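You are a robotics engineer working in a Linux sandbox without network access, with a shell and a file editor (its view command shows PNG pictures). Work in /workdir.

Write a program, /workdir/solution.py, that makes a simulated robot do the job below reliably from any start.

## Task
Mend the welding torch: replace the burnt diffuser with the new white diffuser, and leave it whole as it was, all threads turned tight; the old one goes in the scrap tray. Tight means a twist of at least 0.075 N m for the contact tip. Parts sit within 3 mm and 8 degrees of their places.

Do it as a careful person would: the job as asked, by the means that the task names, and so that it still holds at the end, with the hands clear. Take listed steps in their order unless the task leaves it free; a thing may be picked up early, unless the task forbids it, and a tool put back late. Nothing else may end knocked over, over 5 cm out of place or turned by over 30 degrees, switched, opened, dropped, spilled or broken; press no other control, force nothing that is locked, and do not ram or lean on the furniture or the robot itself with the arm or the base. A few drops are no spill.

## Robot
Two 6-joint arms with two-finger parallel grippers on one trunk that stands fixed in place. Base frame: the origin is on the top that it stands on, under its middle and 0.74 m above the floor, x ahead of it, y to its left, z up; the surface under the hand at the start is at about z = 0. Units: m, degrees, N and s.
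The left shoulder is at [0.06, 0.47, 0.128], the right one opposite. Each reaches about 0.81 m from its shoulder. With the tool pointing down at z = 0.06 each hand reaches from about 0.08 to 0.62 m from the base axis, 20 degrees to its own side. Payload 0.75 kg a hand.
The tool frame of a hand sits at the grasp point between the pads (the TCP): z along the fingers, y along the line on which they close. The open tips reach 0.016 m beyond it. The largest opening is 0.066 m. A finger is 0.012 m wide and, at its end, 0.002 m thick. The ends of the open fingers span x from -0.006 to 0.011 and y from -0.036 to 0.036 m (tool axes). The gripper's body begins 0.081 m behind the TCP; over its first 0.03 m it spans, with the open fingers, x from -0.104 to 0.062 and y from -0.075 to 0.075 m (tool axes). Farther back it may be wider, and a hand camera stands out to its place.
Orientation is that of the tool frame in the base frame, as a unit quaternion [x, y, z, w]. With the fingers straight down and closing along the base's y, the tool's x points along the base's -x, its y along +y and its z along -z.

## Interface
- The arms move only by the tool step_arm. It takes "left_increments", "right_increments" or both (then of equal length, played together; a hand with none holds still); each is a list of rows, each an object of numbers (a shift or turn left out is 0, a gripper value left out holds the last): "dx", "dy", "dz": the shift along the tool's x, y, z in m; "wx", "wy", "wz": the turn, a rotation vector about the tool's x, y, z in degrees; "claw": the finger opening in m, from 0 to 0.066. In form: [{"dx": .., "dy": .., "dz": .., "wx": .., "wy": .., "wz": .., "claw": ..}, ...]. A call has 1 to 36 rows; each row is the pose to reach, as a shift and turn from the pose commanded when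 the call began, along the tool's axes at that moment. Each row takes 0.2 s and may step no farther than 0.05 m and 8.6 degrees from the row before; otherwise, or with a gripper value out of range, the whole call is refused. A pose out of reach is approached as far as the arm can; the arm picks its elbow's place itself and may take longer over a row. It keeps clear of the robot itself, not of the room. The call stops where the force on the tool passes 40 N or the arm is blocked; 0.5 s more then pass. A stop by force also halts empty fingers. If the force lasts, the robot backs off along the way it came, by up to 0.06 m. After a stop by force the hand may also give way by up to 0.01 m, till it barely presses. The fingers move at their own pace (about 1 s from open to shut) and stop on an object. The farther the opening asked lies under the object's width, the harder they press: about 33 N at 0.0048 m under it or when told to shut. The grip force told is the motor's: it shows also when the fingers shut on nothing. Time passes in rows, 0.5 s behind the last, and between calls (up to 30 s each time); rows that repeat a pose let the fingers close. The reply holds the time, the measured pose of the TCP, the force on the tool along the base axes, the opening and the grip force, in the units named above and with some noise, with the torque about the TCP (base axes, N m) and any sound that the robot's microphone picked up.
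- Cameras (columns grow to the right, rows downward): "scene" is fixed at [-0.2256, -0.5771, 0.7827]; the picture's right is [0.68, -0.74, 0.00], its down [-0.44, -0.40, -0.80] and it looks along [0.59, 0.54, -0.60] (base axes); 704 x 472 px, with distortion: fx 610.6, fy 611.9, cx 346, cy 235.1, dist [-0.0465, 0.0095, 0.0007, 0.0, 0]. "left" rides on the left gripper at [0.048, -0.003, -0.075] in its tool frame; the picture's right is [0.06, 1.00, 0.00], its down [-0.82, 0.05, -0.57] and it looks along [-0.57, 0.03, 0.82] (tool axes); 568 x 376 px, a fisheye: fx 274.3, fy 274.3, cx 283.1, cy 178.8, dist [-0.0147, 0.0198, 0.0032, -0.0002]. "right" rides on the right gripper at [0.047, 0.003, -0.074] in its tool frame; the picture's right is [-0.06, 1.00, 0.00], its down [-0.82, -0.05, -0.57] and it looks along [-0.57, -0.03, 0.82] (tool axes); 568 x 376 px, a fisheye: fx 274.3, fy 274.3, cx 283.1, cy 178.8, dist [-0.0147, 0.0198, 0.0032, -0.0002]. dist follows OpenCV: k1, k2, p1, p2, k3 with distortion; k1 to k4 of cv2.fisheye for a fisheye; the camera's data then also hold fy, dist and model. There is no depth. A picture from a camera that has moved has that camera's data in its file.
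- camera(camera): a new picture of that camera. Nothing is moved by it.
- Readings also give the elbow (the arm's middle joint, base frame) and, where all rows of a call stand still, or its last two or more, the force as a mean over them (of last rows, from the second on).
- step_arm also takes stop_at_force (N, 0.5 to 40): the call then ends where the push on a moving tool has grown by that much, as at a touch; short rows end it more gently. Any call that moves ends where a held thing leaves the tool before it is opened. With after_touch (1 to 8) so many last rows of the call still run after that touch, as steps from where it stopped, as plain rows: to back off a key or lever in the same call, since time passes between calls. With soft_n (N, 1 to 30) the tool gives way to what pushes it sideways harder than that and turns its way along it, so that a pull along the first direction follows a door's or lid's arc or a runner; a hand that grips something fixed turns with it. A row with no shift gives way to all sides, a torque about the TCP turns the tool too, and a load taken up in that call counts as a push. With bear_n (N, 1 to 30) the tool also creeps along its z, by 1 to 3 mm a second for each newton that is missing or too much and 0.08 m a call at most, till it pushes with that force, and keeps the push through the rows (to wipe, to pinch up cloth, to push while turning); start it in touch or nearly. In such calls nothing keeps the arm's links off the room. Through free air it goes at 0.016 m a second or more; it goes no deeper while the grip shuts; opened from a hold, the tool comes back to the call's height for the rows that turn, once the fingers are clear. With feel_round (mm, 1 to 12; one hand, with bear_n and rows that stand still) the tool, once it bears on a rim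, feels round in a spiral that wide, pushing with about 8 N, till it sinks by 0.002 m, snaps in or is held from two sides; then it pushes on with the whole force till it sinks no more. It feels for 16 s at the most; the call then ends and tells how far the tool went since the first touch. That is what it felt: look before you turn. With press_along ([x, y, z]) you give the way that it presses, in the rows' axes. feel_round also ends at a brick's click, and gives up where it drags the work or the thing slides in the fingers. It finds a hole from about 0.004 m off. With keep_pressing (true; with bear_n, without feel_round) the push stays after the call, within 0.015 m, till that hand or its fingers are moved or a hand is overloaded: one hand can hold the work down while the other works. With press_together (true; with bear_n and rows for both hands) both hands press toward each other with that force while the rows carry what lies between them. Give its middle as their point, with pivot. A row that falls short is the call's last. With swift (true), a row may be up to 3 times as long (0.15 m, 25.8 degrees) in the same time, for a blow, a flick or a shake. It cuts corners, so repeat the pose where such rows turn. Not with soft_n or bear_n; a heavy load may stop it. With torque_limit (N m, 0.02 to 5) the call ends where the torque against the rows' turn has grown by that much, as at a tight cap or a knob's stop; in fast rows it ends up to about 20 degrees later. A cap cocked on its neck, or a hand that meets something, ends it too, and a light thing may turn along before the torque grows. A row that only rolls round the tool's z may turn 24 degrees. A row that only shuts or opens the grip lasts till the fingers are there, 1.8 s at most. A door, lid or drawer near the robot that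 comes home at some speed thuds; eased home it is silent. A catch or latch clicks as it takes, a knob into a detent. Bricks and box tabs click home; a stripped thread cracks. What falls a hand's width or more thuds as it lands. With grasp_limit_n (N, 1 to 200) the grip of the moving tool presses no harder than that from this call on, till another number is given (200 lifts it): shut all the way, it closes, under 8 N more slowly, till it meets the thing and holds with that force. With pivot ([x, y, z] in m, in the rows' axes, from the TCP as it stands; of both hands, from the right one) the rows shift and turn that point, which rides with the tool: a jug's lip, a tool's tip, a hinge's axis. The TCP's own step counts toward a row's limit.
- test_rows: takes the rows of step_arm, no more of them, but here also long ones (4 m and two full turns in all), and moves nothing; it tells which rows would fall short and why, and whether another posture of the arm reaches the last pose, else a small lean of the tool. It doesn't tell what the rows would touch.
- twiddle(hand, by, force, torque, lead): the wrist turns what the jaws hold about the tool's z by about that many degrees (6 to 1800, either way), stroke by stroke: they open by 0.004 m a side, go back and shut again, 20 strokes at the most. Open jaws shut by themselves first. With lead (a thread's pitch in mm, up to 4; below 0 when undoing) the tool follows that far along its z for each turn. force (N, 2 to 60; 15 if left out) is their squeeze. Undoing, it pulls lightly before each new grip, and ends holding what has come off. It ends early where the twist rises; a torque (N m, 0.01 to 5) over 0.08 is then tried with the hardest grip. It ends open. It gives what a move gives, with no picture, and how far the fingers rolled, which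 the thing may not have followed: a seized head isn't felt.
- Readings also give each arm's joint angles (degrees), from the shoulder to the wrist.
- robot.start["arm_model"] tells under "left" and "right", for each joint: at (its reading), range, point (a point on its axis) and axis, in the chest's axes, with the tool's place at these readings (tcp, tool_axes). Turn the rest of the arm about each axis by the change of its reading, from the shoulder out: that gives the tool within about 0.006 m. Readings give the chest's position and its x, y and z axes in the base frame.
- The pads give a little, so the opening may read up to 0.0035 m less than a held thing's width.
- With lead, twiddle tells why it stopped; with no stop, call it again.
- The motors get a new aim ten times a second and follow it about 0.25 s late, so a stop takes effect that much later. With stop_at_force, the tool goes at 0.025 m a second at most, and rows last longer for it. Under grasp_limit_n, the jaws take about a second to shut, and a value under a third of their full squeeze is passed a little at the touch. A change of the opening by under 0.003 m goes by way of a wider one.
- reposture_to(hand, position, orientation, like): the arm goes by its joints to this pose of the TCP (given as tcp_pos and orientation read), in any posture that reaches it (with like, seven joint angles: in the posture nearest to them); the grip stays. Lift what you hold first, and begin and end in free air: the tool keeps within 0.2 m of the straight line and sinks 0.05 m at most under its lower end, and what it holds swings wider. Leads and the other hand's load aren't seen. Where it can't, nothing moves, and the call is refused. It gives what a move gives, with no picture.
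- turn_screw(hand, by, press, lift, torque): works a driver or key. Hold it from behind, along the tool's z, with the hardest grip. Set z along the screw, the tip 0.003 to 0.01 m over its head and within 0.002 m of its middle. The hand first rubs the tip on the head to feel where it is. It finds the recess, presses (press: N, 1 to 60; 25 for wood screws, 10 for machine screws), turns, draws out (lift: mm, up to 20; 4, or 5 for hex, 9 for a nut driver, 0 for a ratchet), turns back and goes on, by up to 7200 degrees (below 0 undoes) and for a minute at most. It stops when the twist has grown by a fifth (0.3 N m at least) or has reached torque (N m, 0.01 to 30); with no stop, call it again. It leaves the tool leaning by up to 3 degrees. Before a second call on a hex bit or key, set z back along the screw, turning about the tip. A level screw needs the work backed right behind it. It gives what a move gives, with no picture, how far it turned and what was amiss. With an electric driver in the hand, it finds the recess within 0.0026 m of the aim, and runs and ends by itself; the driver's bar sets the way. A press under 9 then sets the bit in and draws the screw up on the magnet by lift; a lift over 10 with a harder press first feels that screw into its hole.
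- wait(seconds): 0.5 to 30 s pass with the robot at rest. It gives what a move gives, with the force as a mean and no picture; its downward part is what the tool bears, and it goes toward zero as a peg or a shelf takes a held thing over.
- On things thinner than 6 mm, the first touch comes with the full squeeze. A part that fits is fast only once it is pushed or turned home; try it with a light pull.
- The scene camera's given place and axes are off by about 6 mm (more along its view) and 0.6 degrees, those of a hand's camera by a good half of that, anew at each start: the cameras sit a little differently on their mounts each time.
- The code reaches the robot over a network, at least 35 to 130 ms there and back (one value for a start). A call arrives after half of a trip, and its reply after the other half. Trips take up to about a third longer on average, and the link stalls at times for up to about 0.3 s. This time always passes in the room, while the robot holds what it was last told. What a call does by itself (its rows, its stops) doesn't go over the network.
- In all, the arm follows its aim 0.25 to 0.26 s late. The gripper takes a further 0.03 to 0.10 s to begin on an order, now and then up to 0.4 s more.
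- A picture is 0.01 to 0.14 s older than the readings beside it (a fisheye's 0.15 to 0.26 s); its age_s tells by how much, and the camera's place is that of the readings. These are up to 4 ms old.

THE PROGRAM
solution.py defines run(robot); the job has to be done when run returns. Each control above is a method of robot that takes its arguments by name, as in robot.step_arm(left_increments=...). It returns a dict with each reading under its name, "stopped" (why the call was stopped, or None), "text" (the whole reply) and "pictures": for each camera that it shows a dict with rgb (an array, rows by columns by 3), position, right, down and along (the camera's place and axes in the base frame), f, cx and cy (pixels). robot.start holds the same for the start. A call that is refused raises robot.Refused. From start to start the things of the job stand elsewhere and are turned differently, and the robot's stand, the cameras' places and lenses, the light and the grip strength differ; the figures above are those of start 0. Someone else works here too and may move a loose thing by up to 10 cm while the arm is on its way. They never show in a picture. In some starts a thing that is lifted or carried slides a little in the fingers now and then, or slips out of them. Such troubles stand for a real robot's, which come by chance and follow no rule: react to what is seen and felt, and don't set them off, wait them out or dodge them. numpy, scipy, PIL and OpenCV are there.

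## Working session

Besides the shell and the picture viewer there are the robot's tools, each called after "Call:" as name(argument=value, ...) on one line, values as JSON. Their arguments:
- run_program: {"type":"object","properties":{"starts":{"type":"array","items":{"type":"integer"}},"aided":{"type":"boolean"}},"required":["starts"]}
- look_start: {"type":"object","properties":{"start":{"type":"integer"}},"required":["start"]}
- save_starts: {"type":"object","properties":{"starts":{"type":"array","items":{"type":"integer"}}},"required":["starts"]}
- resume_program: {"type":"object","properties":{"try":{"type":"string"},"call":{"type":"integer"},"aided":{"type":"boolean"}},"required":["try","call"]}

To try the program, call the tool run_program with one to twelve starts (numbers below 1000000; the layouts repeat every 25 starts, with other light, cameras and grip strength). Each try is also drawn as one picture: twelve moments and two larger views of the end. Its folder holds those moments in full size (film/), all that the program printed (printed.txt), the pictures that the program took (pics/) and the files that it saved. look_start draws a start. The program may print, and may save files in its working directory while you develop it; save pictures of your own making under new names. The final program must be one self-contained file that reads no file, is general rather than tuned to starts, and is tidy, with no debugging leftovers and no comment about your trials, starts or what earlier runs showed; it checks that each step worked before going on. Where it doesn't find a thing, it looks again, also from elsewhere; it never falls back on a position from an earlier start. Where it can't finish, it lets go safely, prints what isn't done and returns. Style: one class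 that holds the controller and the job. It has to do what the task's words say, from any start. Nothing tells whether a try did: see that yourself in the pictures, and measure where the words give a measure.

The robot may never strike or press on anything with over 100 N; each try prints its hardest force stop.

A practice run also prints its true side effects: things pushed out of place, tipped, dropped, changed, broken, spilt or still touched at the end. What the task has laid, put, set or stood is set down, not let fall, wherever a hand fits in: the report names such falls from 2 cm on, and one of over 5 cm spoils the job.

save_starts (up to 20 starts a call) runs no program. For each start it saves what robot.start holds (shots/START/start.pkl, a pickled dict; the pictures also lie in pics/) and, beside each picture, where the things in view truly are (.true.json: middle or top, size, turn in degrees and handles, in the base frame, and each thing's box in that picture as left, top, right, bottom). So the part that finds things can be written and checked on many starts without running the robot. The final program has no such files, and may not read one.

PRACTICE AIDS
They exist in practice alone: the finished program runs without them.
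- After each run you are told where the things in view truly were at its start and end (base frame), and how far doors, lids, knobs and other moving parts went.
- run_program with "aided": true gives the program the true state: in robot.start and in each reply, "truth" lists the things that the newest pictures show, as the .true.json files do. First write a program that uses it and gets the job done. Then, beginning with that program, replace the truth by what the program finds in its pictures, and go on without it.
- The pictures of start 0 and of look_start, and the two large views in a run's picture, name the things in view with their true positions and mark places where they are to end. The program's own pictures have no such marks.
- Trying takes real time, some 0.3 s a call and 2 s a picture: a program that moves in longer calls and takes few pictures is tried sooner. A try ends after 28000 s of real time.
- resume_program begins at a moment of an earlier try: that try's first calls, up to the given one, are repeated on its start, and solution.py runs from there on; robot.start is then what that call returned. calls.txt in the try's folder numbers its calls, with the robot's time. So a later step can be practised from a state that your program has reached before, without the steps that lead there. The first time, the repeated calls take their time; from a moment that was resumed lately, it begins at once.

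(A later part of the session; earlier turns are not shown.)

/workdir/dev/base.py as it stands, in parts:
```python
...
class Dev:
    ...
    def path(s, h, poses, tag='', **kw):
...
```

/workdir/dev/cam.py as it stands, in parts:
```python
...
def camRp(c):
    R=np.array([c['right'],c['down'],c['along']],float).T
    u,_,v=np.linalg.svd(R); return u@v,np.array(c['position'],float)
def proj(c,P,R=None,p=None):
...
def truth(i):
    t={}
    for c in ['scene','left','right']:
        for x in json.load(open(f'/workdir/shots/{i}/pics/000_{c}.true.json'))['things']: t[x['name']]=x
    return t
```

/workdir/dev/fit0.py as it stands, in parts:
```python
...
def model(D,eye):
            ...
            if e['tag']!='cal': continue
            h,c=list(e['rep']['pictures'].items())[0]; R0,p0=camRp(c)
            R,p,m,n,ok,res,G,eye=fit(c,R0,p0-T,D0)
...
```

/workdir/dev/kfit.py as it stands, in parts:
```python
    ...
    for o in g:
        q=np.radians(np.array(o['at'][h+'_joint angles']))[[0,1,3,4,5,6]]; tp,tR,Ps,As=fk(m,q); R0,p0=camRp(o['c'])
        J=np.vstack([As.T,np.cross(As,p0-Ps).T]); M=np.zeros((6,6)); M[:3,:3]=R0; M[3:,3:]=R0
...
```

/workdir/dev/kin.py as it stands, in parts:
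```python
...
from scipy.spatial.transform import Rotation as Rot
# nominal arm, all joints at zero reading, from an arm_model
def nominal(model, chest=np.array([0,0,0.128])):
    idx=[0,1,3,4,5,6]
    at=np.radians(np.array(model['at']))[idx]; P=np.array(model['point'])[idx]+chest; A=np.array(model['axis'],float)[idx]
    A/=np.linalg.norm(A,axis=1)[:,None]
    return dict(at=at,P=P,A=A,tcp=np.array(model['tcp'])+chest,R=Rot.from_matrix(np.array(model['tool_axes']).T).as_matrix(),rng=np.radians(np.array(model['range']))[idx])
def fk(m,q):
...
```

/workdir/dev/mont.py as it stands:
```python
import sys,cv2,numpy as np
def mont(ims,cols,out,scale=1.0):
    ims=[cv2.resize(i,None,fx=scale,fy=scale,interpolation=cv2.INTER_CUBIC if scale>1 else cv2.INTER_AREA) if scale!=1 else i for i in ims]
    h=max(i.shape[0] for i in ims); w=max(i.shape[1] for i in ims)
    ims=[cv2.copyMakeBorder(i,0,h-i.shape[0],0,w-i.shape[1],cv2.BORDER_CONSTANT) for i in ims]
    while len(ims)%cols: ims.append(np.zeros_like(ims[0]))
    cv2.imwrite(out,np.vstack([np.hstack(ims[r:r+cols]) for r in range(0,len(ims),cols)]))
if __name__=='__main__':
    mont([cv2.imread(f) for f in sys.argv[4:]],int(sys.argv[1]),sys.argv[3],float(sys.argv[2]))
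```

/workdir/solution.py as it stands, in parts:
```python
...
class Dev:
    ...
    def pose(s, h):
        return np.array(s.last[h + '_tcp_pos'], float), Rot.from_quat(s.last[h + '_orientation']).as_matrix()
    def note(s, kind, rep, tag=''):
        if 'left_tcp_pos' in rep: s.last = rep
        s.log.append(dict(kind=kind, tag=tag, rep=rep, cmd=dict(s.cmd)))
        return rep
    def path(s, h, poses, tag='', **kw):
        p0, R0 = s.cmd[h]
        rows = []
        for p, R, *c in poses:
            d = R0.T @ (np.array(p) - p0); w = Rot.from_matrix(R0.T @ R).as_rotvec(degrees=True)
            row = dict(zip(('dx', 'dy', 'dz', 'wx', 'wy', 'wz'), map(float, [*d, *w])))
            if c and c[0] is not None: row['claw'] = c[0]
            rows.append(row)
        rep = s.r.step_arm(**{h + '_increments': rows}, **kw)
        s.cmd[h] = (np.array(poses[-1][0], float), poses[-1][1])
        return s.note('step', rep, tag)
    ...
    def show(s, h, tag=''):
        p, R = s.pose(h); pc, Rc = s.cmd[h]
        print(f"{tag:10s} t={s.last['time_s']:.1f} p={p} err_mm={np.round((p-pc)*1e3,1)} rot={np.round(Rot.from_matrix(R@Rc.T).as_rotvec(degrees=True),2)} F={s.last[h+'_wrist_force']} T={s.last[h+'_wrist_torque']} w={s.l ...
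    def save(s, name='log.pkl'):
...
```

```bash
cd /workdir
mkdir -p src; cat > src/core0.py <<'E'
import os, pickle, time
from types import SimpleNamespace
import cv2
import numpy as np
np.set_printoptions(precision=4, suppress=True, linewidth=200)
HANDS = ("left", "right")
JOINTS = [0, 1, 3, 4, 5, 6]
SLACK = np.radians([0.22, 0.85, 0.45, 0.12, 0.22, 0.22])
BLUE = np.array([-1.0, 0.0, 1.0]); GREY = np.array([0.3, 0.59, 0.11]); RED = np.array([1.0, 0.0, 0.0]); NOT_GREEN = np.array([2.0, -2.0, 0.0])
UP = np.array([0.0, 0.0, 1.0])

def rot(v): return cv2.Rodrigues(np.asarray(v, float))[0]
def rotvec(R): return cv2.Rodrigues(np.ascontiguousarray(R[:3, :3]))[0].ravel()
def frame(p=(0, 0, 0), R=np.eye(3)):
    T = np.eye(4); T[:3, :3] = R; T[:3, 3] = p
    return T
def nudge(x): return frame(x[3:6], rot(x[:3]))
def apply(T, P): return np.asarray(P) @ T[:3, :3].T + T[:3, 3]
inv = np.linalg.inv
def gap(A, B): return np.r_[rotvec(B[:3, :3] @ A[:3, :3].T), B[:3, 3] - A[:3, 3]]
def tool(p, heading, lean=0.0):
    return frame(p, rot([0, 0, np.radians(heading)]) @ rot([0, -np.radians(lean), 0]) @ np.diag([-1.0, 1, -1]))
def shifted(T, d):
    return frame(T[:3, 3] + d, T[:3, :3])

class Core:
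    def __init__(self, robot):
        self.robot = robot; self.now = robot.start; self.log = []
        self.arms = {h: self.describe_arm(h) for h in HANDS}
        self.top = 'nozzle'
    def describe_arm(self, hand):
        start = self.robot.start; model = start["arm_model"][hand]; chest = np.array(start["chest position"])
        axes = np.array(model["axis"], float)[JOINTS]
        arm = SimpleNamespace(name=hand, at=np.radians(model["at"])[JOINTS], points=np.array(model["point"])[JOINTS] + chest,
                              axes=axes / np.linalg.norm(axes, axis=1)[:, None], limits=np.radians(model["range"])[JOINTS],
                              rest=frame(np.array(model["tcp"]) + chest, rot(rotvec(np.array(model["tool_axes"]).T))))
        arm.error = np.zeros(15)
        arm.cov = np.diag(np.r_[np.radians([1.5, 1.5, 1.5, 2.5, 2, 2]), [0.008] * 3, [0.004] * 3, [0.008, 0.008, 0.003]] ** 2)
        arm.aim = self.read_pose(arm); arm.seen_at = self.joints(arm); arm.base = np.eye(4)
        arm.mount = inv(self.read_pose(arm)) @ self.camera_pose(start["pictures"][hand])
        return arm
    def read_pose(self, arm):
        q = np.array(self.now[arm.name + "_orientation"], float); n = np.linalg.norm(q[:3])
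        return frame(self.now[arm.name + "_tcp_pos"], rot(q[:3] / n * 2 * np.arctan2(n, q[3])))
    def joints(self, arm):
        q = np.radians(self.now[arm.name + "_joint angles"])[JOINTS]
        T, J = self.forward(arm, q); w = np.r_[[1 / 0.001] * 3, [1 / 0.00005] * 3]; A = J * w[:, None]
        return q + np.linalg.solve(A.T @ A + np.eye(6) / 0.0005 ** 2, A.T @ (w * gap(T, self.read_pose(arm))))
    @staticmethod
    def camera_pose(pic):
        return frame(pic["position"], rot(rotvec(np.array([pic["right"], pic["down"], pic["along"]]).T)))
    @staticmethod
    def forward(arm, q):
        T = np.eye(4); points, axes = [], []
        for p, a, d in zip(arm.points, arm.axes, q - arm.at):
            points.append(apply(T, p)); axes.append(T[:3, :3] @ a); R = rot(a * d); T = T @ frame(p - R @ p, R)
        T = T @ arm.rest; axes = np.array(axes)
        return T, np.vstack([axes.T, np.cross(axes, T[:3, 3] - np.array(points)).T])
    def true_pose(self, arm, q=None, error=None):
        q = self.joints(arm) if q is None else q; e = arm.error if error is None else error
        return frame(e[12:]) @ arm.base @ self.forward(arm, q + e[:6])[0] @ nudge(e[6:12])
    def solve(self, arm, T, q):
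        e = arm.error; goal = inv(frame(e[12:]) @ arm.base) @ T @ inv(nudge(e[6:12])); w = np.array([0.2] * 3 + [1.0] * 3)
        for _ in range(60):
            at, J = self.forward(arm, q + e[:6]); miss = w * gap(at, goal)
            if np.linalg.norm(miss) < 2e-5: return q
            A = J * w[:, None]; dq = np.linalg.solve(A.T @ A + 2e-5 * np.eye(6), A.T @ miss)
            q = np.clip(q + dq * min(1, 0.4 / np.abs(dq).max()), arm.limits[:, 0], arm.limits[:, 1])
        return None
    # motion
    def call(self, name, **kw):
        rep = getattr(self.robot, name)(**kw)
        if "left_tcp_pos" in rep: self.now = rep
        return rep
    def play(self, arm, qs, claw=None, **kw):
        for i in range(0, len(qs), 36):
            rows = []
            for q in qs[i:i + 36]:
                T = self.forward(arm, q)[0]; D = inv(arm.aim) @ T
                rows.append(dict(zip(("dx", "dy", "dz", "wx", "wy", "wz"), map(float, np.r_[D[:3, 3], np.degrees(rotvec(D))]))))
                if claw is not None: rows[-1]["claw"] = claw
            rep = self.call("step_arm", **{arm.name + "_increments": rows}, **kw); arm.aim = T
            if rep["stopped"]:
                arm.aim = self.read_pose(arm); break
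        return rep
    def line(self, arm, T, step=0.03, q=None):
        if q is None:
            q = self.joints(arm)
            for _ in range(3):
                at, J = self.forward(arm, q); q = q + np.linalg.solve(J, gap(at, arm.aim))
        A = self.true_pose(arm, q); d = gap(A, T)
        n = int(np.ceil(max(np.linalg.norm(d[3:]) / step, np.degrees(np.linalg.norm(d[:3])) / 7.5, 0.01))); qs = []
        for k in range(1, n + 1):
            q = self.solve(arm, frame(A[:3, 3] + d[3:] * k / n, rot(d[:3] * k / n) @ A[:3, :3]), q)
            if q is None: raise RuntimeError('out of reach')
            qs.append(q)
        return qs
    def dither(self, q, amps=(2.0, 1.7, 1.45, 1.25, 1.1, 0.95, 0.8, 0.6), rep=1):
        return [q + SLACK * a * (-1) ** i for i, a in enumerate(amps) for _ in range(rep)] + [q]
    def move(self, arm, T, step=0.03, claw=None, **kw):
        return self.play(arm, self.line(arm, T, step), claw, **kw)
    def place(self, arm, T, step=0.03, claw=None, tol=0.0005, **dk):
        for i in range(3):
            qs = self.line(arm, T, step); rep = self.play(arm, qs + self.dither(qs[-1], **dk), claw); arm.aim = self.read_pose(arm)
            g = gap(self.true_pose(arm), T); print('   place', i, np.degrees(g[:3]).round(2), (g[3:] * 1e3).round(1), np.degrees(self.joints(arm) - qs[-1]).round(2))
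            if np.linalg.norm(g[3:]) < tol or rep['stopped']: break
    def grip(self, arm, claw, n=1, **kw):
        return self.call('step_arm', **{arm.name + '_increments': [dict(claw=claw)] * n}, **kw)
    # vision
    @staticmethod
    def project(pic, P):
        k = pic["dist"]; r = np.hypot(P[..., 0], P[..., 1]) + 1e-12; t = np.arctan2(r, P[..., 2]); t2 = t * t
        s = t * (1 + t2 * (k[0] + t2 * (k[1] + t2 * (k[2] + t2 * k[3])))) / r
        return np.stack([pic["f"] * P[..., 0] * s + pic["cx"], pic["fy"] * P[..., 1] * s + pic["cy"]], -1)
    def snap(self, arm, tag=''):
        rep = self.call("camera", camera=arm.name); pic = dict(rep["pictures"][arm.name])
        self.log.append(dict(tag=tag, hand=arm.name, pic=dict(pic), now={k: v for k, v in self.now.items() if k != 'pictures'}, truth=rep.get('truth'), tool=self.true_pose(arm), cam=self.true_pose(arm) @ arm.mount))
        pic["smooth"] = cv2.GaussianBlur(pic["rgb"].astype(np.float32), (0, 0), 0.6)
        w = self.now[arm.name + '_grip_width'] / 2; m = np.zeros(pic['rgb'].shape[:2], np.uint8)
        for s in (-1, 1):
            P = np.array([[x, s * (w + y), z] for z, xs, ys in ((0.018, (-.008, .011), (-.002, .005)), (-0.02, (-.018, .018), (-.002, .016)), (-0.05, (-.028, .028), (-.002, .03)), (-0.065, (-.03, .03), (-.002, .03))) for x in xs for y in ys])
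            cv2.fillConvexPoly(m, cv2.convexHull(self.project(pic, apply(inv(arm.mount), P)).astype(np.int32)), 1)
        yy, xx = np.mgrid[:376, :568]; m[(np.hypot(xx - 283, yy - 185) > 295) | (yy > 340)] = 1
        pic['hidden'] = cv2.dilate(m, np.ones((9, 9), np.uint8)) > 0
        return pic
    @staticmethod
    def ring(c, r, n, colour, sign=1, fine=0):
        a = np.arange(n) * 2 * np.pi / n; N = np.c_[np.cos(a), np.sin(a), 0 * a]
        return np.c_[c + r * N, sign * N, np.cross(UP, N), np.tile(colour, (n, 1)), np.full(n, fine)]
    @staticmethod
    def edge(a, b, out, n, colour, fine=0):
        a, b = np.array(a, float), np.array(b, float); t = (np.arange(n)[:, None] + 1) / (n + 1)
        return np.c_[a + (b - a) * t, np.tile(np.r_[out, (b - a) / np.linalg.norm(b - a), colour, fine], (n, 1))]
    def box(self, eye, x0, x1, y0, y1, hx, hy, colour, n, fine=0, base=0.0):
        E = []
        for x, s in ((x0, -1), (x1, 1)):
            z = base if s * (eye[0] - x) > 0 else hx; E.append(self.edge([x, y0, z], [x, y1, z], [s, 0, 0], n[0], colour, fine))
        for y, s in ((y0, -1), (y1, 1)):
            z = base if s * (eye[1] - y) > 0 else hy; E.append(self.edge([x0, y, z], [x1, y, z], [0, s, 0], n[1], colour, fine))
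        return E
    def fixture_edges(self, eye):
        E = self.box(eye, -.0448, .0448, -.11, .0396, .008, .008, BLUE, (24, 15)) + self.box(eye, -.085, -.015, .097, .3037, .014, .003, NOT_GREEN, (16, 8))
        E += [self.ring([x, y, .0092], .0037, 8, RED, 1, 1) for x in (-.033, .033) for y in (-.0986, .028)]
        E += [self.ring([-.05, .2003, .0142], .0077, 16, GREY, 1, 1), self.ring([-.05, .2003, .0142], .0042, 8, GREY, -1, 1)]
        for y in (.1401, .2003, .2605): E += self.box(eye, -.083, -.0694, y - .0273, y + .0273, .0142, .0142, GREY, (6, 3), 2, .0142)
        if self.top == 'nozzle': E += [self.ring([0, 0, .187], .010, 24, RED, 1, 2), self.ring([0, 0, .187], .00785, 24, GREY, -1, 1)]
        return np.vstack(E)
    def find_edges(self, pic, E, C, reach):
        P = apply(C, E[:, :3]); uv = self.project(pic, P)
        t = self.project(pic, P + 1e-4 * E[:, 6:9] @ C[:3, :3].T) - uv; n = np.c_[t[:, 1], -t[:, 0]]; n /= np.linalg.norm(n, axis=1)[:, None] + 1e-12
        n *= np.sign(((self.project(pic, P + 1e-4 * E[:, 3:6] @ C[:3, :3].T) - uv) * n).sum(1))[:, None]
        s = np.arange(-reach - 1, reach + 1.01, 0.5); pts = (uv[:, None] + n[:, None] * s[:, None]).astype(np.float32)
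        prof = (cv2.remap(pic["smooth"], pts[..., 0], pts[..., 1], cv2.INTER_CUBIC, borderMode=cv2.BORDER_REPLICATE) * E[:, None, 9:12]).sum(-1)
        g = prof[:, :-2] - prof[:, 2:]; s = s[1:-1]; k = np.argmax(g[:, 1:-1] * np.exp(-0.5 * (s[1:-1] / reach) ** 2), 1) + 1; i = np.arange(len(E))
        a, b, c = g[i, k - 1], g[i, k], g[i, k + 1]; off = s[k] + 0.25 * (a - c) / np.minimum(a - 2 * b + c, -1e-6)
        iu = np.clip(uv.astype(int), 0, [567, 375]); vis = (uv > 3).all(1) & (uv < [564, 372]).all(1) & ~pic['hidden'][iu[:, 1], iu[:, 0]]
        return uv + n * np.clip(off, -reach, reach)[:, None], n, vis & (b > 6) & (b >= a) & (b >= c), vis
    def fit(self, pic, E, view, cov, reaches, x=None):
        x = np.zeros(len(cov)) if x is None else x; prior = inv(cov)
        for reach, fine in reaches:
            m, n, ok, vis = self.find_edges(pic, E, view(x), reach); ok &= E[:, 12] <= fine
            f = lambda x: ((self.project(pic, apply(view(x), E[ok, :3])) - m[ok]) * n[ok]).sum(1)
            r = f(x); J = np.array([(f(x + 1e-6 * e) - r) / 1e-6 for e in np.eye(len(x))]).T; dx = np.zeros(len(x))
            for scale in (1, 0.6, 0.35, 0.2, 0.2):
                w = 1 / (1 + ((r + J @ dx) / (scale * reach)) ** 2) ** 1.5 / (0.5 * reach) ** 2
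                info = prior + (J.T * w) @ J; dx = np.linalg.solve(info, -prior @ x - (J.T * w) @ r)
            x = x + dx
        return x, inv(info), int((np.abs(f(x)) < 0.8).sum()), int(vis.sum())
    def coarse(self, pic, C, W):
        img = pic['smooth']; blue = np.clip((img[..., 2] - img[..., 0]) / (img.sum(-1) + 10) * 6 - .6, 0, 1); lum = img @ GREY
        tab = np.median(lum[(img[..., 1] > img[..., 0] * 1.08) & (img[..., 1] > img[..., 2] * 1.05)]); dark = np.clip((tab * .8 - lum) / (tab * .15), 0, 1) * (1 - blue); S = 0
        for ch, (x0, x1, y0, y1, z) in ((blue, (-.045, .045, -.11, .04, .006)), (dark, (-.085, -.015, .1, .3, .01))):
            X, Y = np.meshgrid(np.arange(x0 - .0175, x1 + .02, .005), np.arange(y0 - .0175, y1 + .02, .005)); w = np.where((X > x0) & (X < x1) & (Y > y0) & (Y < y1), 1., -1.).ravel()
            big = cv2.copyMakeBorder(((ch - .5) * ~pic['hidden']).astype(np.float32), 2 * W, 2 * W, 2 * W, 2 * W, cv2.BORDER_CONSTANT, value=0)
            uv = np.round(self.project(pic, apply(inv(C), np.c_[X.ravel(), Y.ravel(), np.full(X.size, z)]))).astype(int) + W
            t = np.zeros((376 + 2 * W, 568 + 2 * W), np.float32); ok = (uv >= 0).all(1) & (uv < t.shape[::-1]).all(1)
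            np.add.at(t, (uv[ok, 1], uv[ok, 0]), w[ok]); S = S + cv2.matchTemplate(big, t, cv2.TM_CCORR)
        j, i = np.unravel_index(np.argmax(S), S.shape)
        return np.array([j - W, W - i, 0, 0, 0, 0]) / pic['f']
    def look(self, arm, tag=''):
        pic = self.snap(arm, tag); q = self.joints(arm); moved = np.abs(q - arm.seen_at).max(); arm.seen_at = q
        arm.cov = arm.cov + np.diag(np.r_[[np.radians(0.04 + 0.15 * min(moved, 1))] * 6, np.zeros(6), [0.0002 + 0.0008 * min(moved, 1)] * 3] ** 2)
        C = self.true_pose(arm, q) @ arm.mount
        def change(e):
            D = inv(C) @ self.true_pose(arm, q, arm.error + e) @ arm.mount
            return np.r_[rotvec(D), D[:3, 3]]
        H = np.array([change(1e-4 * e) / 1e-4 for e in np.eye(15)]).T; S = H @ arm.cov @ H.T
        rough = np.trace(S[:3, :3]) > np.radians(1.5) ** 2
        x = self.coarse(pic, C, 50) if rough else None
        reaches = [(14, 0), (10, 0)] * int(rough) + [(7, 0), (6, 1), (4, 2), (3, 2), (2, 2), (2, 2)]
        x, post, good, vis = self.fit(pic, self.fixture_edges(C[:3, 3]), lambda x: inv(C @ nudge(x)), S, reaches, x)
        K = arm.cov @ H.T @ inv(S); arm.error = arm.error + K @ x; arm.cov = arm.cov - K @ (S - post) @ K.T
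        pic['pose'] = self.true_pose(arm, q) @ arm.mount; self.log[-1].update(cam=pic['pose'], tool=self.true_pose(arm, q))
        print(f'look {len(self.log)-1} {tag} {arm.name} {good}/{vis} d', np.degrees(x[:3]).round(2), (x[3:] * 1e3).round(1), 'tcp', self.true_pose(arm, q)[:3, 3])
        return pic
    def show(self, arm, tag=''):
        h = arm.name; n = self.now; T = self.true_pose(arm)
        print(f"{tag:8s} t={n['time_s']:.1f} p={(T[:3,3]*1e3).round(1)} z={T[:3,2].round(3)} F={n[h+'_wrist_force']} T={n[h+'_wrist_torque']} w={n[h+'_grip_width']} gf={n[h+'_gripper_force']} stop={n['stopped']}")
        extra = [l for l in n['text'].split('\n') if not l.startswith(('left_', 'right_', 'chest', 'time_s', 'left joints', 'right joints'))]
        if extra: print('        ', extra)
    def save(self): pickle.dump(self.log, open('log.pkl', 'wb'))
E
cat > dev/e3.py <<'E'
def run(robot):
    d = Core(robot)
    T = np.array([t for t in robot.start['truth'] if t['name'] == 'gas nozzle'][0]['centre']) * [1, 1, 0]
    for a in d.arms.values(): a.base = frame(-T)
    L, R = d.arms['left'], d.arms['right']
    d.move(R, tool(np.array([0.26, -0.42, 0.30]) - T, 0))
    try:
        d.move(L, tool([-0.02, 0.10, 0.28], 0)); d.look(L)
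        d.move(L, tool([-0.01, 0.03, 0.23], -70)); d.look(L)
        for k, dk in enumerate([dict(), dict(amps=(1.6, 1.3, 1.1, .9, .7, .5), rep=2), dict(amps=(3, 2.6, 2.2, 1.9, 1.6, 1.4, 1.2, 1.0, .8))]):
            print(dk)
            for p in ([0, 0, 0.22], [0.002, 0.001, 0.22], [0.0, 0.001, 0.225], [-0.03, 0.06, 0.21]):
                d.place(L, tool(p, -60), **dk)
            d.look(L)
        for a, y in ((L, 0.33), (R, -0.33)):
            d.move(a, tool([-0.08, y, 0.25], 0)); d.move(a, tool([-0.08, y, 0.08], 0 if a is R else 40))
            for w in (0.066, 0.045, 0.03, 0.02, 0.01, 0.0):
                d.grip(a, w); d.snap(a, 'finger'); d.show(a)
    finally: d.save()
E
cat src/core0.py dev/e3.py > solution.py
```

```text
(no output)
```

Call:
run_program(starts=[0,6,20,23], aided=true)

```text
start 0: the program ran to its end; ended at 135 s after 72 calls; force stops 0; side effects: none; picture: runs/005_start0/film.png
truly, at the start (base frame, m): white diffuser middle [0.354, 0.126, 0.02], turned -41.0 degrees; contact tip middle [0.31, 0.15, 0.163], turned -90.0 degrees; gas nozzle middle [0.31, 0.15, 0.145], turned -90.0 degrees; torch scrap top [0.26, -0.09, 0.004], turned -90.0 degrees; torch leaflet middle [0.513, 0.069, 0.133], turned -92.0 degrees
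truly, at the end (base frame, m): white diffuser middle [0.354, 0.126, 0.02], turned -41.0 degrees; gas nozzle middle [0.31, 0.15, 0.145], turned -90.0 degrees; torch scrap top [0.26, -0.09, 0.004], turned -90.0 degrees; scrap tray middle [0.26, -0.09, 0.015], turned -90.0 degrees; torch leaflet middle [0.513, 0.069, 0.133], turned -92.0 degrees
.5 -0.8  0.9] [-0.11 -0.02  0.2  -0.05 -0.11 -0.02]
   place 0 [-0.19  0.02 -0.03] [ 0.6 -0.5  0.7] [ 0.09 -0.06  0.22 -0.13 -0.01  0.11]
   place 1 [0.26 0.13 0.17] [-1.2  0.6 -0.6] [-0.11  0.06 -0.18  0.06 -0.16 -0.28]
   place 2 [ 0.12  0.02 -0.07] [ 0.5  1.2 -0.5] [ 0.13  0.04 -0.15  0.06 -0.01  0.2 ]
   place 0 [-0.1  -0.16 -0.05] [-0.4 -0.1  1.3] [-0.08  0.16  0.04  0.06 -0.02 -0.03]
   place 1 [-0.23 -0.01  0.03] [ 1.1 -2.1  0.3] [ 0.   -0.34  0.51 -0.13  0.02 -0.03]
   place 2 [ 0.26  0.14 -0.03] [-1.8  0.9 -1.7] [-0.15  0.17 -0.55  0.05  0.09 -0.12]
   place 0 [-0.04 -0.11  0.14] [2.6 0.1 0.4] [ 0.32 -0.24  0.35  0.06 -0.02  0.17]
   place 1 [ 0.02 -0.07  0.24] [-0.7 -0.6 -0.8] [-0.19  0.01 -0.17  0.06  0.19 -0.44]
   place 2 [ 0.17  0.08 -0.17] [-1.   0.4  0.2] [-0.1   0.06 -0.04  0.05 -0.2   0.06]
look 4  left 107/159 d [-0.02 -0.04  0.01] [-0.3 -0.2 -0. ] tcp [-0.0294  0.0595  0.2098]
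         t=118.7 p=[-79.1 327.4  83.1] z=[ 0.016 -0.018 -1.   ] F=[-0.2, -0.4, 3.9] T=[-0.07, 0.14, 0.03] w=0.0659 gf=0.1 stop=None
         t=120.0 p=[-79.3 327.4  82.9] z=[ 0.015 -0.018 -1.   ] F=[0.0, -0.1, 3.7] T=[-0.06, 0.14, 0.01] w=0.0451 gf=0.1 stop=None
         t=121.1 p=[-79.5 327.4  82.6] z=[ 0.015 -0.018 -1.   ] F=[0.5, -0.5, 3.5] T=[-0.05, 0.16, 0.02] w=0.0301 gf=0.2 stop=None
         t=122.2 p=[-79.5 327.5  82.1] z=[ 0.014 -0.018 -1.   ] F=[-0.3, 0.0, 3.9] T=[-0.01, 0.22, -0.01] w=0.0198 gf=0.1 stop=None
         t=123.3 p=[-79.6 327.5  82. ] z=[ 0.014 -0.018 -1.   ] F=[-0.9, -1.2, 2.4] T=[0.03, 0.02, 0.0] w=0.0099 gf=0.0 stop=None
         t=124.4 p=[-79.7 327.5  81.7] z=[ 0.013 -0.018 -1.   ] F=[-2.6, 0.7, 1.9] T=[-0.01, 0.09, -0.03] w=0.0 gf=25.8 stop=None
         t=129.4 p=[ -78.9 -328.6   82.5] z=[ 0.01  -0.006 -1.   ] F=[0.0, 1.1, 3.2] T=[-0.14, 0.19, -0.02] w=0.0659 gf=0.0 stop=None
         t=130.8 p=[ -78.9 -329.3   81.1] z=[ 0.01  -0.005 -1.   ] F=[0.7, 1.5, 3.5] T=[-0.2, 0.2, -0.01] w=0.0451 gf=0.0 stop=None
         t=131.8 p=[ -78.8 -329.3   80.8] z=[ 0.011 -0.005 -1.   ] F=[0.5, 1.3, 3.0] T=[-0.17, 0.15, -0.03] w=0.0301 gf=0.1 stop=None
         t=132.9 p=[ -79.  -330.1   80.6] z=[ 0.009 -0.007 -1.   ] F=[-1.7, -1.7, 0.3] T=[0.21, -0.15, 0.0] w=0.0198 gf=0.1 stop=None
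         t=134.1 p=[ -78.9 -330.1   80.5] z=[ 0.01  -0.008 -1.   ] F=[-0.7, -1.5, 1.9] T=[-0.04, 0.12, -0.06] w=0.0099 gf=0.0 stop=None
         t=135.2 p=[ -78.8 -330.2   80.4] z=[ 0.01  -0.008 -1.   ] F=[-1.8, -1.9, 1.1] T=[-0.05, 0.09, -0.03] w=0.0 gf=25.4 stop=None

start 6: the program crashed; ended at 69 s after 29 calls; force stops 0; side effects: none; picture: runs/005_start6/film.png
truly, at the start (base frame, m): white diffuser middle [0.35, 0.229, 0.012], turned -147.0 degrees; contact tip middle [0.31, 0.1, 0.163], turned -90.0 degrees; gas nozzle middle [0.31, 0.1, 0.145], turned -90.0 degrees; torch scrap top [0.26, -0.14, 0.004], turned -90.0 degrees; torch leaflet middle [0.547, 0.111, 0.133], turned -79.0 degrees
truly, at the end (base frame, m): white diffuser middle [0.35, 0.229, 0.012], turned -147.0 degrees; contact tip middle [0.31, 0.1, 0.163], turned -90.0 degrees; gas nozzle middle [0.31, 0.1, 0.145], turned -90.0 degrees; torch scrap top [0.26, -0.14, 0.004], turned -90.0 degrees; torch leaflet middle [0.547, 0.111, 0.133], turned -79.0 degrees; scrap tray middle [0.26, -0.14, 0.015], turned -90.0 degrees
04 -0.01  0.13 -0.01 -0.01  0.01]
   place 0 [0.23 0.16 0.09] [ 0.4  0.6 -0.4] [ 0.1  -0.14  0.1  -0.   -0.24  0.01]
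   place 1 [-0.05  0.21  0.22] [-0.1 -0.9  0. ] [ 0.01 -0.18  0.22 -0.2  -0.12 -0.2 ]
   place 2 [ 0.45 -0.02 -0.13] [ 0.1  0.3 -2.6] [-0.11 -0.24 -0.19  0.28  0.07  0.01]
look 2  left 119/164 d [-0.01 -0.03  0.07] [-0.5 -0.6  1.6] tcp [-0.0303  0.0591  0.2109]
{'amps': (1.6, 1.3, 1.1, 0.9, 0.7, 0.5), 'rep': 2}
   place 0 [-0.09  0.12  0.05] [-0.9 -0.2  1.2] [-0.05  0.07  0.12 -0.16 -0.18 -0.11]
   place 1 [ 0.08 -0.13  0.03] [0.2 0.6 0.6] [ 0.    0.07  0.02  0.15 -0.08 -0.02]
   place 2 [0.17 0.04 0.02] [-0.1  0.5 -1.6] [ 0.    0.01 -0.3   0.06  0.14 -0.01]
   place 0 [-0.26 -0.19 -0.17] [ 0.5 -0.4  2.6] [ 0.02  0.07  0.38  0.01 -0.14  0.19]
   place 1 [0.29 0.24 0.02] [-1.1  0.1 -2. ] [-0.09 -0.1  -0.23 -0.03 -0.04 -0.12]
   place 2 [-0.04 -0.01  0.08] [ 0.6 -0.2  0.1] [ 0.05 -0.09  0.15 -0.02 -0.03 -0.03]
   place 0 [-0.32 -0.09 -0.  ] [ 0.8 -1.   1.5] [ 0.07 -0.06  0.38 -0.11 -0.01  0.06]
   place 1 [0.25 0.22 0.13] [-0.7  0.7 -2.1] [-0.01 -0.01 -0.39 -0.04  0.07 -0.14]
   place 2 [-0.2   0.02  0.07] [ 0.1 -0.2  0.5] [ 0.06  0.07  0.   -0.13  0.08 -0.02]
   place 0 [ 0.   -0.21  0.08] [ 0.1 -0.4  0.2] [-0.11  0.02  0.02  0.17  0.09 -0.19]
look 3  left 113/165 d [-0.08 -0.03  0.05] [-0.1  0.1  0.2] tcp [-0.03    0.06    0.2097]
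{'amps': (3, 2.6, 2.2, 1.9, 1.6, 1.4, 1.2, 1.0, 0.8)}
Traceback (most recent call last):
  File "solution.py", line 214, in run
    d.place(L, tool(p, -60), **dk)
    ~~~~~~~^^^^^^^^^^^^^^^^^^^^^^^
  File "solution.py", line 104, in place
    qs = self.line(arm, T, step); rep = self.play(arm, qs + self.dither(qs[-1], **dk), claw); arm.aim = self.read_pose(arm)
                                        ~~~~~~~~~^^^^^^^^^^^^^^^^^^^^^^^^^^^^^^^^^^^^^^^^^^^
  File "solution.py", line 82, in play
    rep = self.call("step_arm", **{arm.name + "_increments": rows}, **kw); arm.aim = T
  File "solution.py", line 72, in call
    rep = getattr(self.robot, name)(**kw)
Refused: row 5 steps farther than a row can; nothing moved

start 20: the program crashed; ended at 70 s after 29 calls; force stops 0; side effects: none; picture: runs/005_start20/film.png
truly, at the start (base frame, m): white diffuser middle [0.344, 0.162, 0.012], turned -3.0 degrees; contact tip middle [0.31, 0.05, 0.163], turned -90.0 degrees; gas nozzle middle [0.31, 0.05, 0.145], turned -90.0 degrees; torch scrap top [0.26, -0.19, 0.004], turned -90.0 degrees; torch leaflet middle [0.522, 0.129, 0.133], turned -96.0 degrees; scrap tray middle [0.26, -0.19, 0.015], turned -90.0 degrees
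truly, at the end (base frame, m): white diffuser middle [0.344, 0.162, 0.012], turned -3.0 degrees; contact tip middle [0.31, 0.05, 0.163], turned -90.0 degrees; gas nozzle middle [0.31, 0.05, 0.145], turned -90.0 degrees; torch scrap top [0.26, -0.19, 0.004], turned -90.0 degrees; torch leaflet middle [0.522, 0.129, 0.133], turned -96.0 degrees; scrap tray middle [0.26, -0.19, 0.015], turned -90.0 degrees
-0.01  0.05 -0.11 -0.08  0.01  0.06]
   place 0 [-0.02 -0.31  0.17] [-0.4  1.2  3.5] [-0.08  0.39  0.11  0.26 -0.31 -0.25]
   place 1 [-0.25  0.02 -0.12] [ 0.2 -1.1  0.4] [ 0.02 -0.07  0.17 -0.15  0.11  0.14]
   place 2 [ 0.17 -0.01 -0.06] [ 0.5 -0.2 -1.2] [-0.   -0.19  0.04  0.1   0.    0.06]
look 2  left 115/159 d [ 0.   -0.01 -0.02] [-0.2 -0.6  1.1] tcp [-0.0306  0.06    0.2099]
{'amps': (1.6, 1.3, 1.1, 0.9, 0.7, 0.5), 'rep': 2}
   place 0 [0.18 0.26 0.05] [-0.1  0.8 -1.9] [ 0.09  0.03 -0.41 -0.13  0.1   0.02]
   place 1 [-0.06 -0.12  0.11] [-0.3 -0.8 -0.6] [-0.1  -0.01 -0.1   0.07  0.23 -0.2 ]
   place 2 [ 0.1  -0.14 -0.05] [-0.   0.2  1.7] [-0.06 -0.07  0.44  0.18 -0.39  0.02]
   place 0 [-0.13 -0.05  0.03] [-0.   0.   0.4] [ 0.01  0.13 -0.16 -0.02  0.16 -0.03]
   place 0 [0.28 0.39 0.04] [-0.7  1.  -1.9] [ 0.06  0.03 -0.42 -0.2  -0.05 -0.03]
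   place 1 [-0.13 -0.06 -0.01] [-0.3 -0.4  1.4] [-0.04 -0.    0.27 -0.02 -0.12 -0.04]
   place 2 [-0.03 -0.22  0.05] [ 0.3 -0.2  0.8] [-0.05 -0.01  0.18  0.18 -0.03 -0.06]
   place 0 [0.45 0.2  0.26] [ 0.6 -1.6 -3.4] [-0.08 -0.69  0.33  0.07 -0.13 -0.33]
   place 1 [-0.01  0.02 -0.27] [0.5 0.3 0.5] [ 0.09  0.    0.09 -0.02 -0.09  0.36]
   place 2 [0.14 0.1  0.13] [-0.4  0.6 -0.5] [ 0.    0.03 -0.15 -0.01 -0.05 -0.13]
look 3  left 116/158 d [-0.05  0.02 -0.  ] [ 0. -0. -0.] tcp [-0.0295  0.0594  0.2106]
{'amps': (3, 2.6, 2.2, 1.9, 1.6, 1.4, 1.2, 1.0, 0.8)}
Traceback (most recent call last):
  File "solution.py", line 214, in run
    d.place(L, tool(p, -60), **dk)
    ~~~~~~~^^^^^^^^^^^^^^^^^^^^^^^
  File "solution.py", line 104, in place
    qs = self.line(arm, T, step); rep = self.play(arm, qs + self.dither(qs[-1], **dk), claw); arm.aim = self.read_pose(arm)
                                        ~~~~~~~~~^^^^^^^^^^^^^^^^^^^^^^^^^^^^^^^^^^^^^^^^^^^
  File "solution.py", line 82, in play
    rep = self.call("step_arm", **{arm.name + "_increments": rows}, **kw); arm.aim = T
  File "solution.py", line 72, in call
    rep = getattr(self.robot, name)(**kw)
Refused: row 5 steps farther than a row can; nothing moved

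start 23: the program ran to its end; ended at 126 s after 68 calls; force stops 0; side effects: none; picture: runs/005_start23/film.png
truly, at the start (base frame, m): white diffuser middle [0.322, 0.154, 0.012], turned 158.0 degrees; contact tip middle [0.26, 0.1, 0.163], turned -90.0 degrees; gas nozzle middle [0.26, 0.1, 0.145], turned -90.0 degrees; torch scrap top [0.21, -0.14, 0.004], turned -90.0 degrees; torch leaflet middle [0.501, 0.126, 0.133], turned -82.0 degrees
truly, at the end (base frame, m): white diffuser middle [0.322, 0.154, 0.012], turned 158.0 degrees; contact tip middle [0.26, 0.1, 0.163], turned -90.0 degrees; gas nozzle middle [0.26, 0.1, 0.145], turned -90.0 degrees; torch scrap top [0.21, -0.14, 0.004], turned -90.0 degrees; scrap tray middle [0.21, -0.14, 0.015], turned -90.0 degrees; torch leaflet middle [0.501, 0.126, 0.133], turned -82.0 degrees
ce 0 [-0.52 -0.22 -0.34] [0.4 1.  2.3] [ 0.14  0.54 -0.32 -0.05  0.34  0.48]
   place 1 [-0.13 -0.06 -0.11] [1.1 0.2 0.3] [ 0.15  0.03  0.01 -0.01  0.1   0.27]
   place 2 [0.01 0.02 0.36] [-0.2 -0.7  0.7] [-0.06 -0.12  0.3  -0.02 -0.19 -0.42]
   place 0 [-0.25 -0.24  0.  ] [-0.2  0.4  0.1] [-0.03  0.34 -0.45  0.09  0.45 -0.03]
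   place 0 [ 0.19  0.23 -0.08] [ 0.4  0.7 -0.3] [ 0.15 -0.1   0.09 -0.11 -0.26  0.23]
   place 1 [ 0.1  -0.03 -0.1 ] [-0.8 -0.7  0.5] [-0.18 -0.1   0.23  0.08 -0.2  -0.08]
   place 2 [-0.4  -0.07 -0.17] [ 0.3 -1.7  0.7] [-0.02 -0.06  0.21 -0.13  0.24  0.14]
   place 0 [0.57 0.12 0.05] [ 1.4  0.6 -2.2] [ 0.15 -0.42  0.08  0.16 -0.22  0.09]
   place 1 [-0.    0.13  0.26] [-0.9 -1.  -1.2] [-0.13 -0.13 -0.07 -0.12  0.14 -0.39]
   place 2 [-0.12 -0.1  -0.1 ] [ 0.1 -0.   0.5] [ 0.    0.09 -0.01  0.03  0.07  0.1 ]
look 4  left 120/159 d [-0.05 -0.    0.01] [-0.1 -0.   0. ] tcp [-0.0302  0.0599  0.2095]
         t=109.2 p=[-78.5 326.1 102.2] z=[ 0.02  -0.03  -0.999] F=[-1.4, 1.0, 4.3] T=[-0.04, 0.14, -0.02] w=0.066 gf=0.1 stop=None
         t=110.5 p=[-78.7 326.2 101.4] z=[ 0.017 -0.029 -0.999] F=[-2.0, 1.2, 3.8] T=[0.02, 0.18, -0.04] w=0.045 gf=0.1 stop=None
         t=111.7 p=[-78.9 326.2 101.1] z=[ 0.015 -0.028 -0.999] F=[-1.6, 1.2, 2.2] T=[-0.04, -0.02, 0.01] w=0.03 gf=0.0 stop=None
         t=112.8 p=[-78.9 326.3 100.9] z=[ 0.016 -0.028 -0.999] F=[1.4, -0.6, 3.4] T=[0.04, 0.19, -0.02] w=0.02 gf=0.0 stop=None
         t=113.9 p=[-79.1 326.3 100.6] z=[ 0.015 -0.028 -0.999] F=[-0.3, 0.4, 1.4] T=[0.03, 0.12, -0.02] w=0.01 gf=0.2 stop=None
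         t=115.1 p=[-79.2 326.4 100.5] z=[ 0.015 -0.028 -0.999] F=[-1.3, 1.1, 2.2] T=[0.05, 0.1, 0.03] w=0.0 gf=26.1 stop=None
         t=120.1 p=[ -78.6 -330.9   82. ] z=[ 0.009 -0.001 -1.   ] F=[0.0, 1.0, 3.4] T=[-0.2, 0.09, -0.07] w=0.066 gf=0.0 stop=None
         t=121.4 p=[ -78.5 -331.2   81.8] z=[ 0.008 -0.002 -1.   ] F=[-0.5, 0.7, 1.8] T=[0.04, -0.01, 0.0] w=0.045 gf=0.1 stop=None
         t=122.6 p=[ -78.7 -331.5   81.8] z=[ 0.008 -0.003 -1.   ] F=[0.5, -0.5, 2.1] T=[0.0, 0.02, 0.02] w=0.03 gf=0.1 stop=None
         t=123.7 p=[ -78.4 -331.1   81.5] z=[ 0.009 -0.    -1.   ] F=[1.1, 1.2, 4.1] T=[-0.19, 0.1, -0.01] w=0.02 gf=0.1 stop=None
         t=124.8 p=[ -78.5 -331.3   81.3] z=[ 0.009 -0.001 -1.   ] F=[-0.1, -0.9, 2.1] T=[0.03, -0.01, -0.03] w=0.01 gf=0.0 stop=None
         t=126.0 p=[ -78.4 -331.4   80.9] z=[ 0.009 -0.002 -1.   ] F=[-0.9, -0.6, 2.5] T=[0.03, -0.01, 0.01] w=0.0 gf=25.7 stop=None
```

```bash
cd /workdir; cat runs/005_start6/printed.txt | cut -c1-200
```

```text
look 0  left 174/220 d [-2.37  3.73  3.04] [-1.6  8.9  7.9] tcp [-0.0033  0.1024  0.2765]
look 1  left 104/158 d [ 0.05  0.05 -0.14] [-4.1 -2.2  2.5] tcp [-0.0151  0.0325  0.2292]
{}
   place 0 [-0.27 -0.06 -0.04] [-0.3 -0.1  2.2] [ 0.02  0.18  0.15 -0.11 -0.08  0.05]
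   place 1 [-0.16 -0.09 -0.03] [-0.1  0.4  2.7] [ 0.02  0.2   0.22 -0.02 -0.23  0.05]
   place 2 [ 0.06 -0.15 -0.05] [0.1 0.6 0.2] [-0.02  0.12 -0.13  0.16  0.05  0.05]
   place 0 [-0.16 -0.07  0.02] [-0.  -0.5  1.6] [-0.03  0.02  0.27 -0.03 -0.12 -0.05]
   place 1 [ 0.12 -0.14  0.35] [-0.4 -0.1 -0.3] [-0.13  0.02 -0.08  0.19  0.05 -0.47]
   place 0 [-0.17 -0.06 -0.21] [0.7 0.3 0. ] [ 0.11  0.09 -0.13 -0.04  0.21  0.32]
   place 1 [ 0.14  0.12 -0.03] [-0.8  0.6  0. ] [-0.03  0.06 -0.08 -0.02 -0.16 -0.01]
   place 2 [-0.1  -0.06 -0.06] [-0.1 -0.5  0.6] [-0.04 -0.01  0.13 -0.01 -0.01  0.01]
   place 0 [0.23 0.16 0.09] [ 0.4  0.6 -0.4] [ 0.1  -0.14  0.1  -0.   -0.24  0.01]
   place 1 [-0.05  0.21  0.22] [-0.1 -0.9  0. ] [ 0.01 -0.18  0.22 -0.2  -0.12 -0.2 ]
   place 2 [ 0.45 -0.02 -0.13] [ 0.1  0.3 -2.6] [-0.11 -0.24 -0.19  0.28  0.07  0.01]
look 2  left 119/164 d [-0.01 -0.03  0.07] [-0.5 -0.6  1.6] tcp [-0.0303  0.0591  0.2109]
{'amps': (1.6, 1.3, 1.1, 0.9, 0.7, 0.5), 'rep': 2}
   place 0 [-0.09  0.12  0.05] [-0.9 -0.2  1.2] [-0.05  0.07  0.12 -0.16 -0.18 -0.11]
   place 1 [ 0.08 -0.13  0.03] [0.2 0.6 0.6] [ 0.    0.07  0.02  0.15 -0.08 -0.02]
   place 2 [0.17 0.04 0.02] [-0.1  0.5 -1.6] [ 0.    0.01 -0.3   0.06  0.14 -0.01]
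   place 0 [-0.26 -0.19 -0.17] [ 0.5 -0.4  2.6] [ 0.02  0.07  0.38  0.01 -0.14  0.19]
   place 1 [0.29 0.24 0.02] [-1.1  0.1 -2. ] [-0.09 -0.1  -0.23 -0.03 -0.04 -0.12]
   place 2 [-0.04 -0.01  0.08] [ 0.6 -0.2  0.1] [ 0.05 -0.09  0.15 -0.02 -0.03 -0.03]
   place 0 [-0.32 -0.09 -0.  ] [ 0.8 -1.   1.5] [ 0.07 -0.06  0.38 -0.11 -0.01  0.06]
   place 1 [0.25 0.22 0.13] [-0.7  0.7 -2.1] [-0.01 -0.01 -0.39 -0.04  0.07 -0.14]
   place 2 [-0.2   0.02  0.07] [ 0.1 -0.2  0.5] [ 0.06  0.07  0.   -0.13  0.08 -0.02]
   place 0 [ 0.   -0.21  0.08] [ 0.1 -0.4  0.2] [-0.11  0.02  0.02  0.17  0.09 -0.19]
look 3  left 113/165 d [-0.08 -0.03  0.05] [-0.1  0.1  0.2] tcp [-0.03    0.06    0.2097]
{'amps': (3, 2.6, 2.2, 1.9, 1.6, 1.4, 1.2, 1.0, 0.8)}
Traceback (most recent call last):
  File "solution.py", line 214, in run
    d.place(L, tool(p, -60), **dk)
    ~~~~~~~^^^^^^^^^^^^^^^^^^^^^^^
  File "solution.py", line 104, in place
    qs = self.line(arm, T, step); rep = self.play(arm, qs + self.dither(qs[-1], **dk), claw); arm.aim = self.read_pose(arm)
                                        ~~~~~~~~~^^^^^^^^^^^^^^^^^^^^^^^^^^^^^^^^^^^^^^^^^^^
  File "solution.py", line 82, in play
    rep = self.call("step_arm", **{arm.name + "_increments": rows}, **kw); arm.aim = T
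  File "solution.py", line 72, in call
    rep = getattr(self.robot, name)(**kw)
Refused: row 5 steps farther than a row can; nothing moved
```

```bash
cd /workdir
cat > /tmp/a.py <<'E'
import sys; sys.path.insert(0,'/workdir/dev')
from cam import *; from mont import mont
L=[e for e in pickle.load(open('runs/005_start0/log.pkl','rb')) if e['tag']=='finger']
g=lambda im:(255*(im/255.)**0.55).astype(np.uint8)
ims=[g(L[k]['pic']['rgb'][90:330,150:430,::-1]) for k in (0,2,3,5)]
mont(ims,2,'/workdir/v/a.png',2.6)
E
python3 /tmp/a.py
```

```text
(no output)
```

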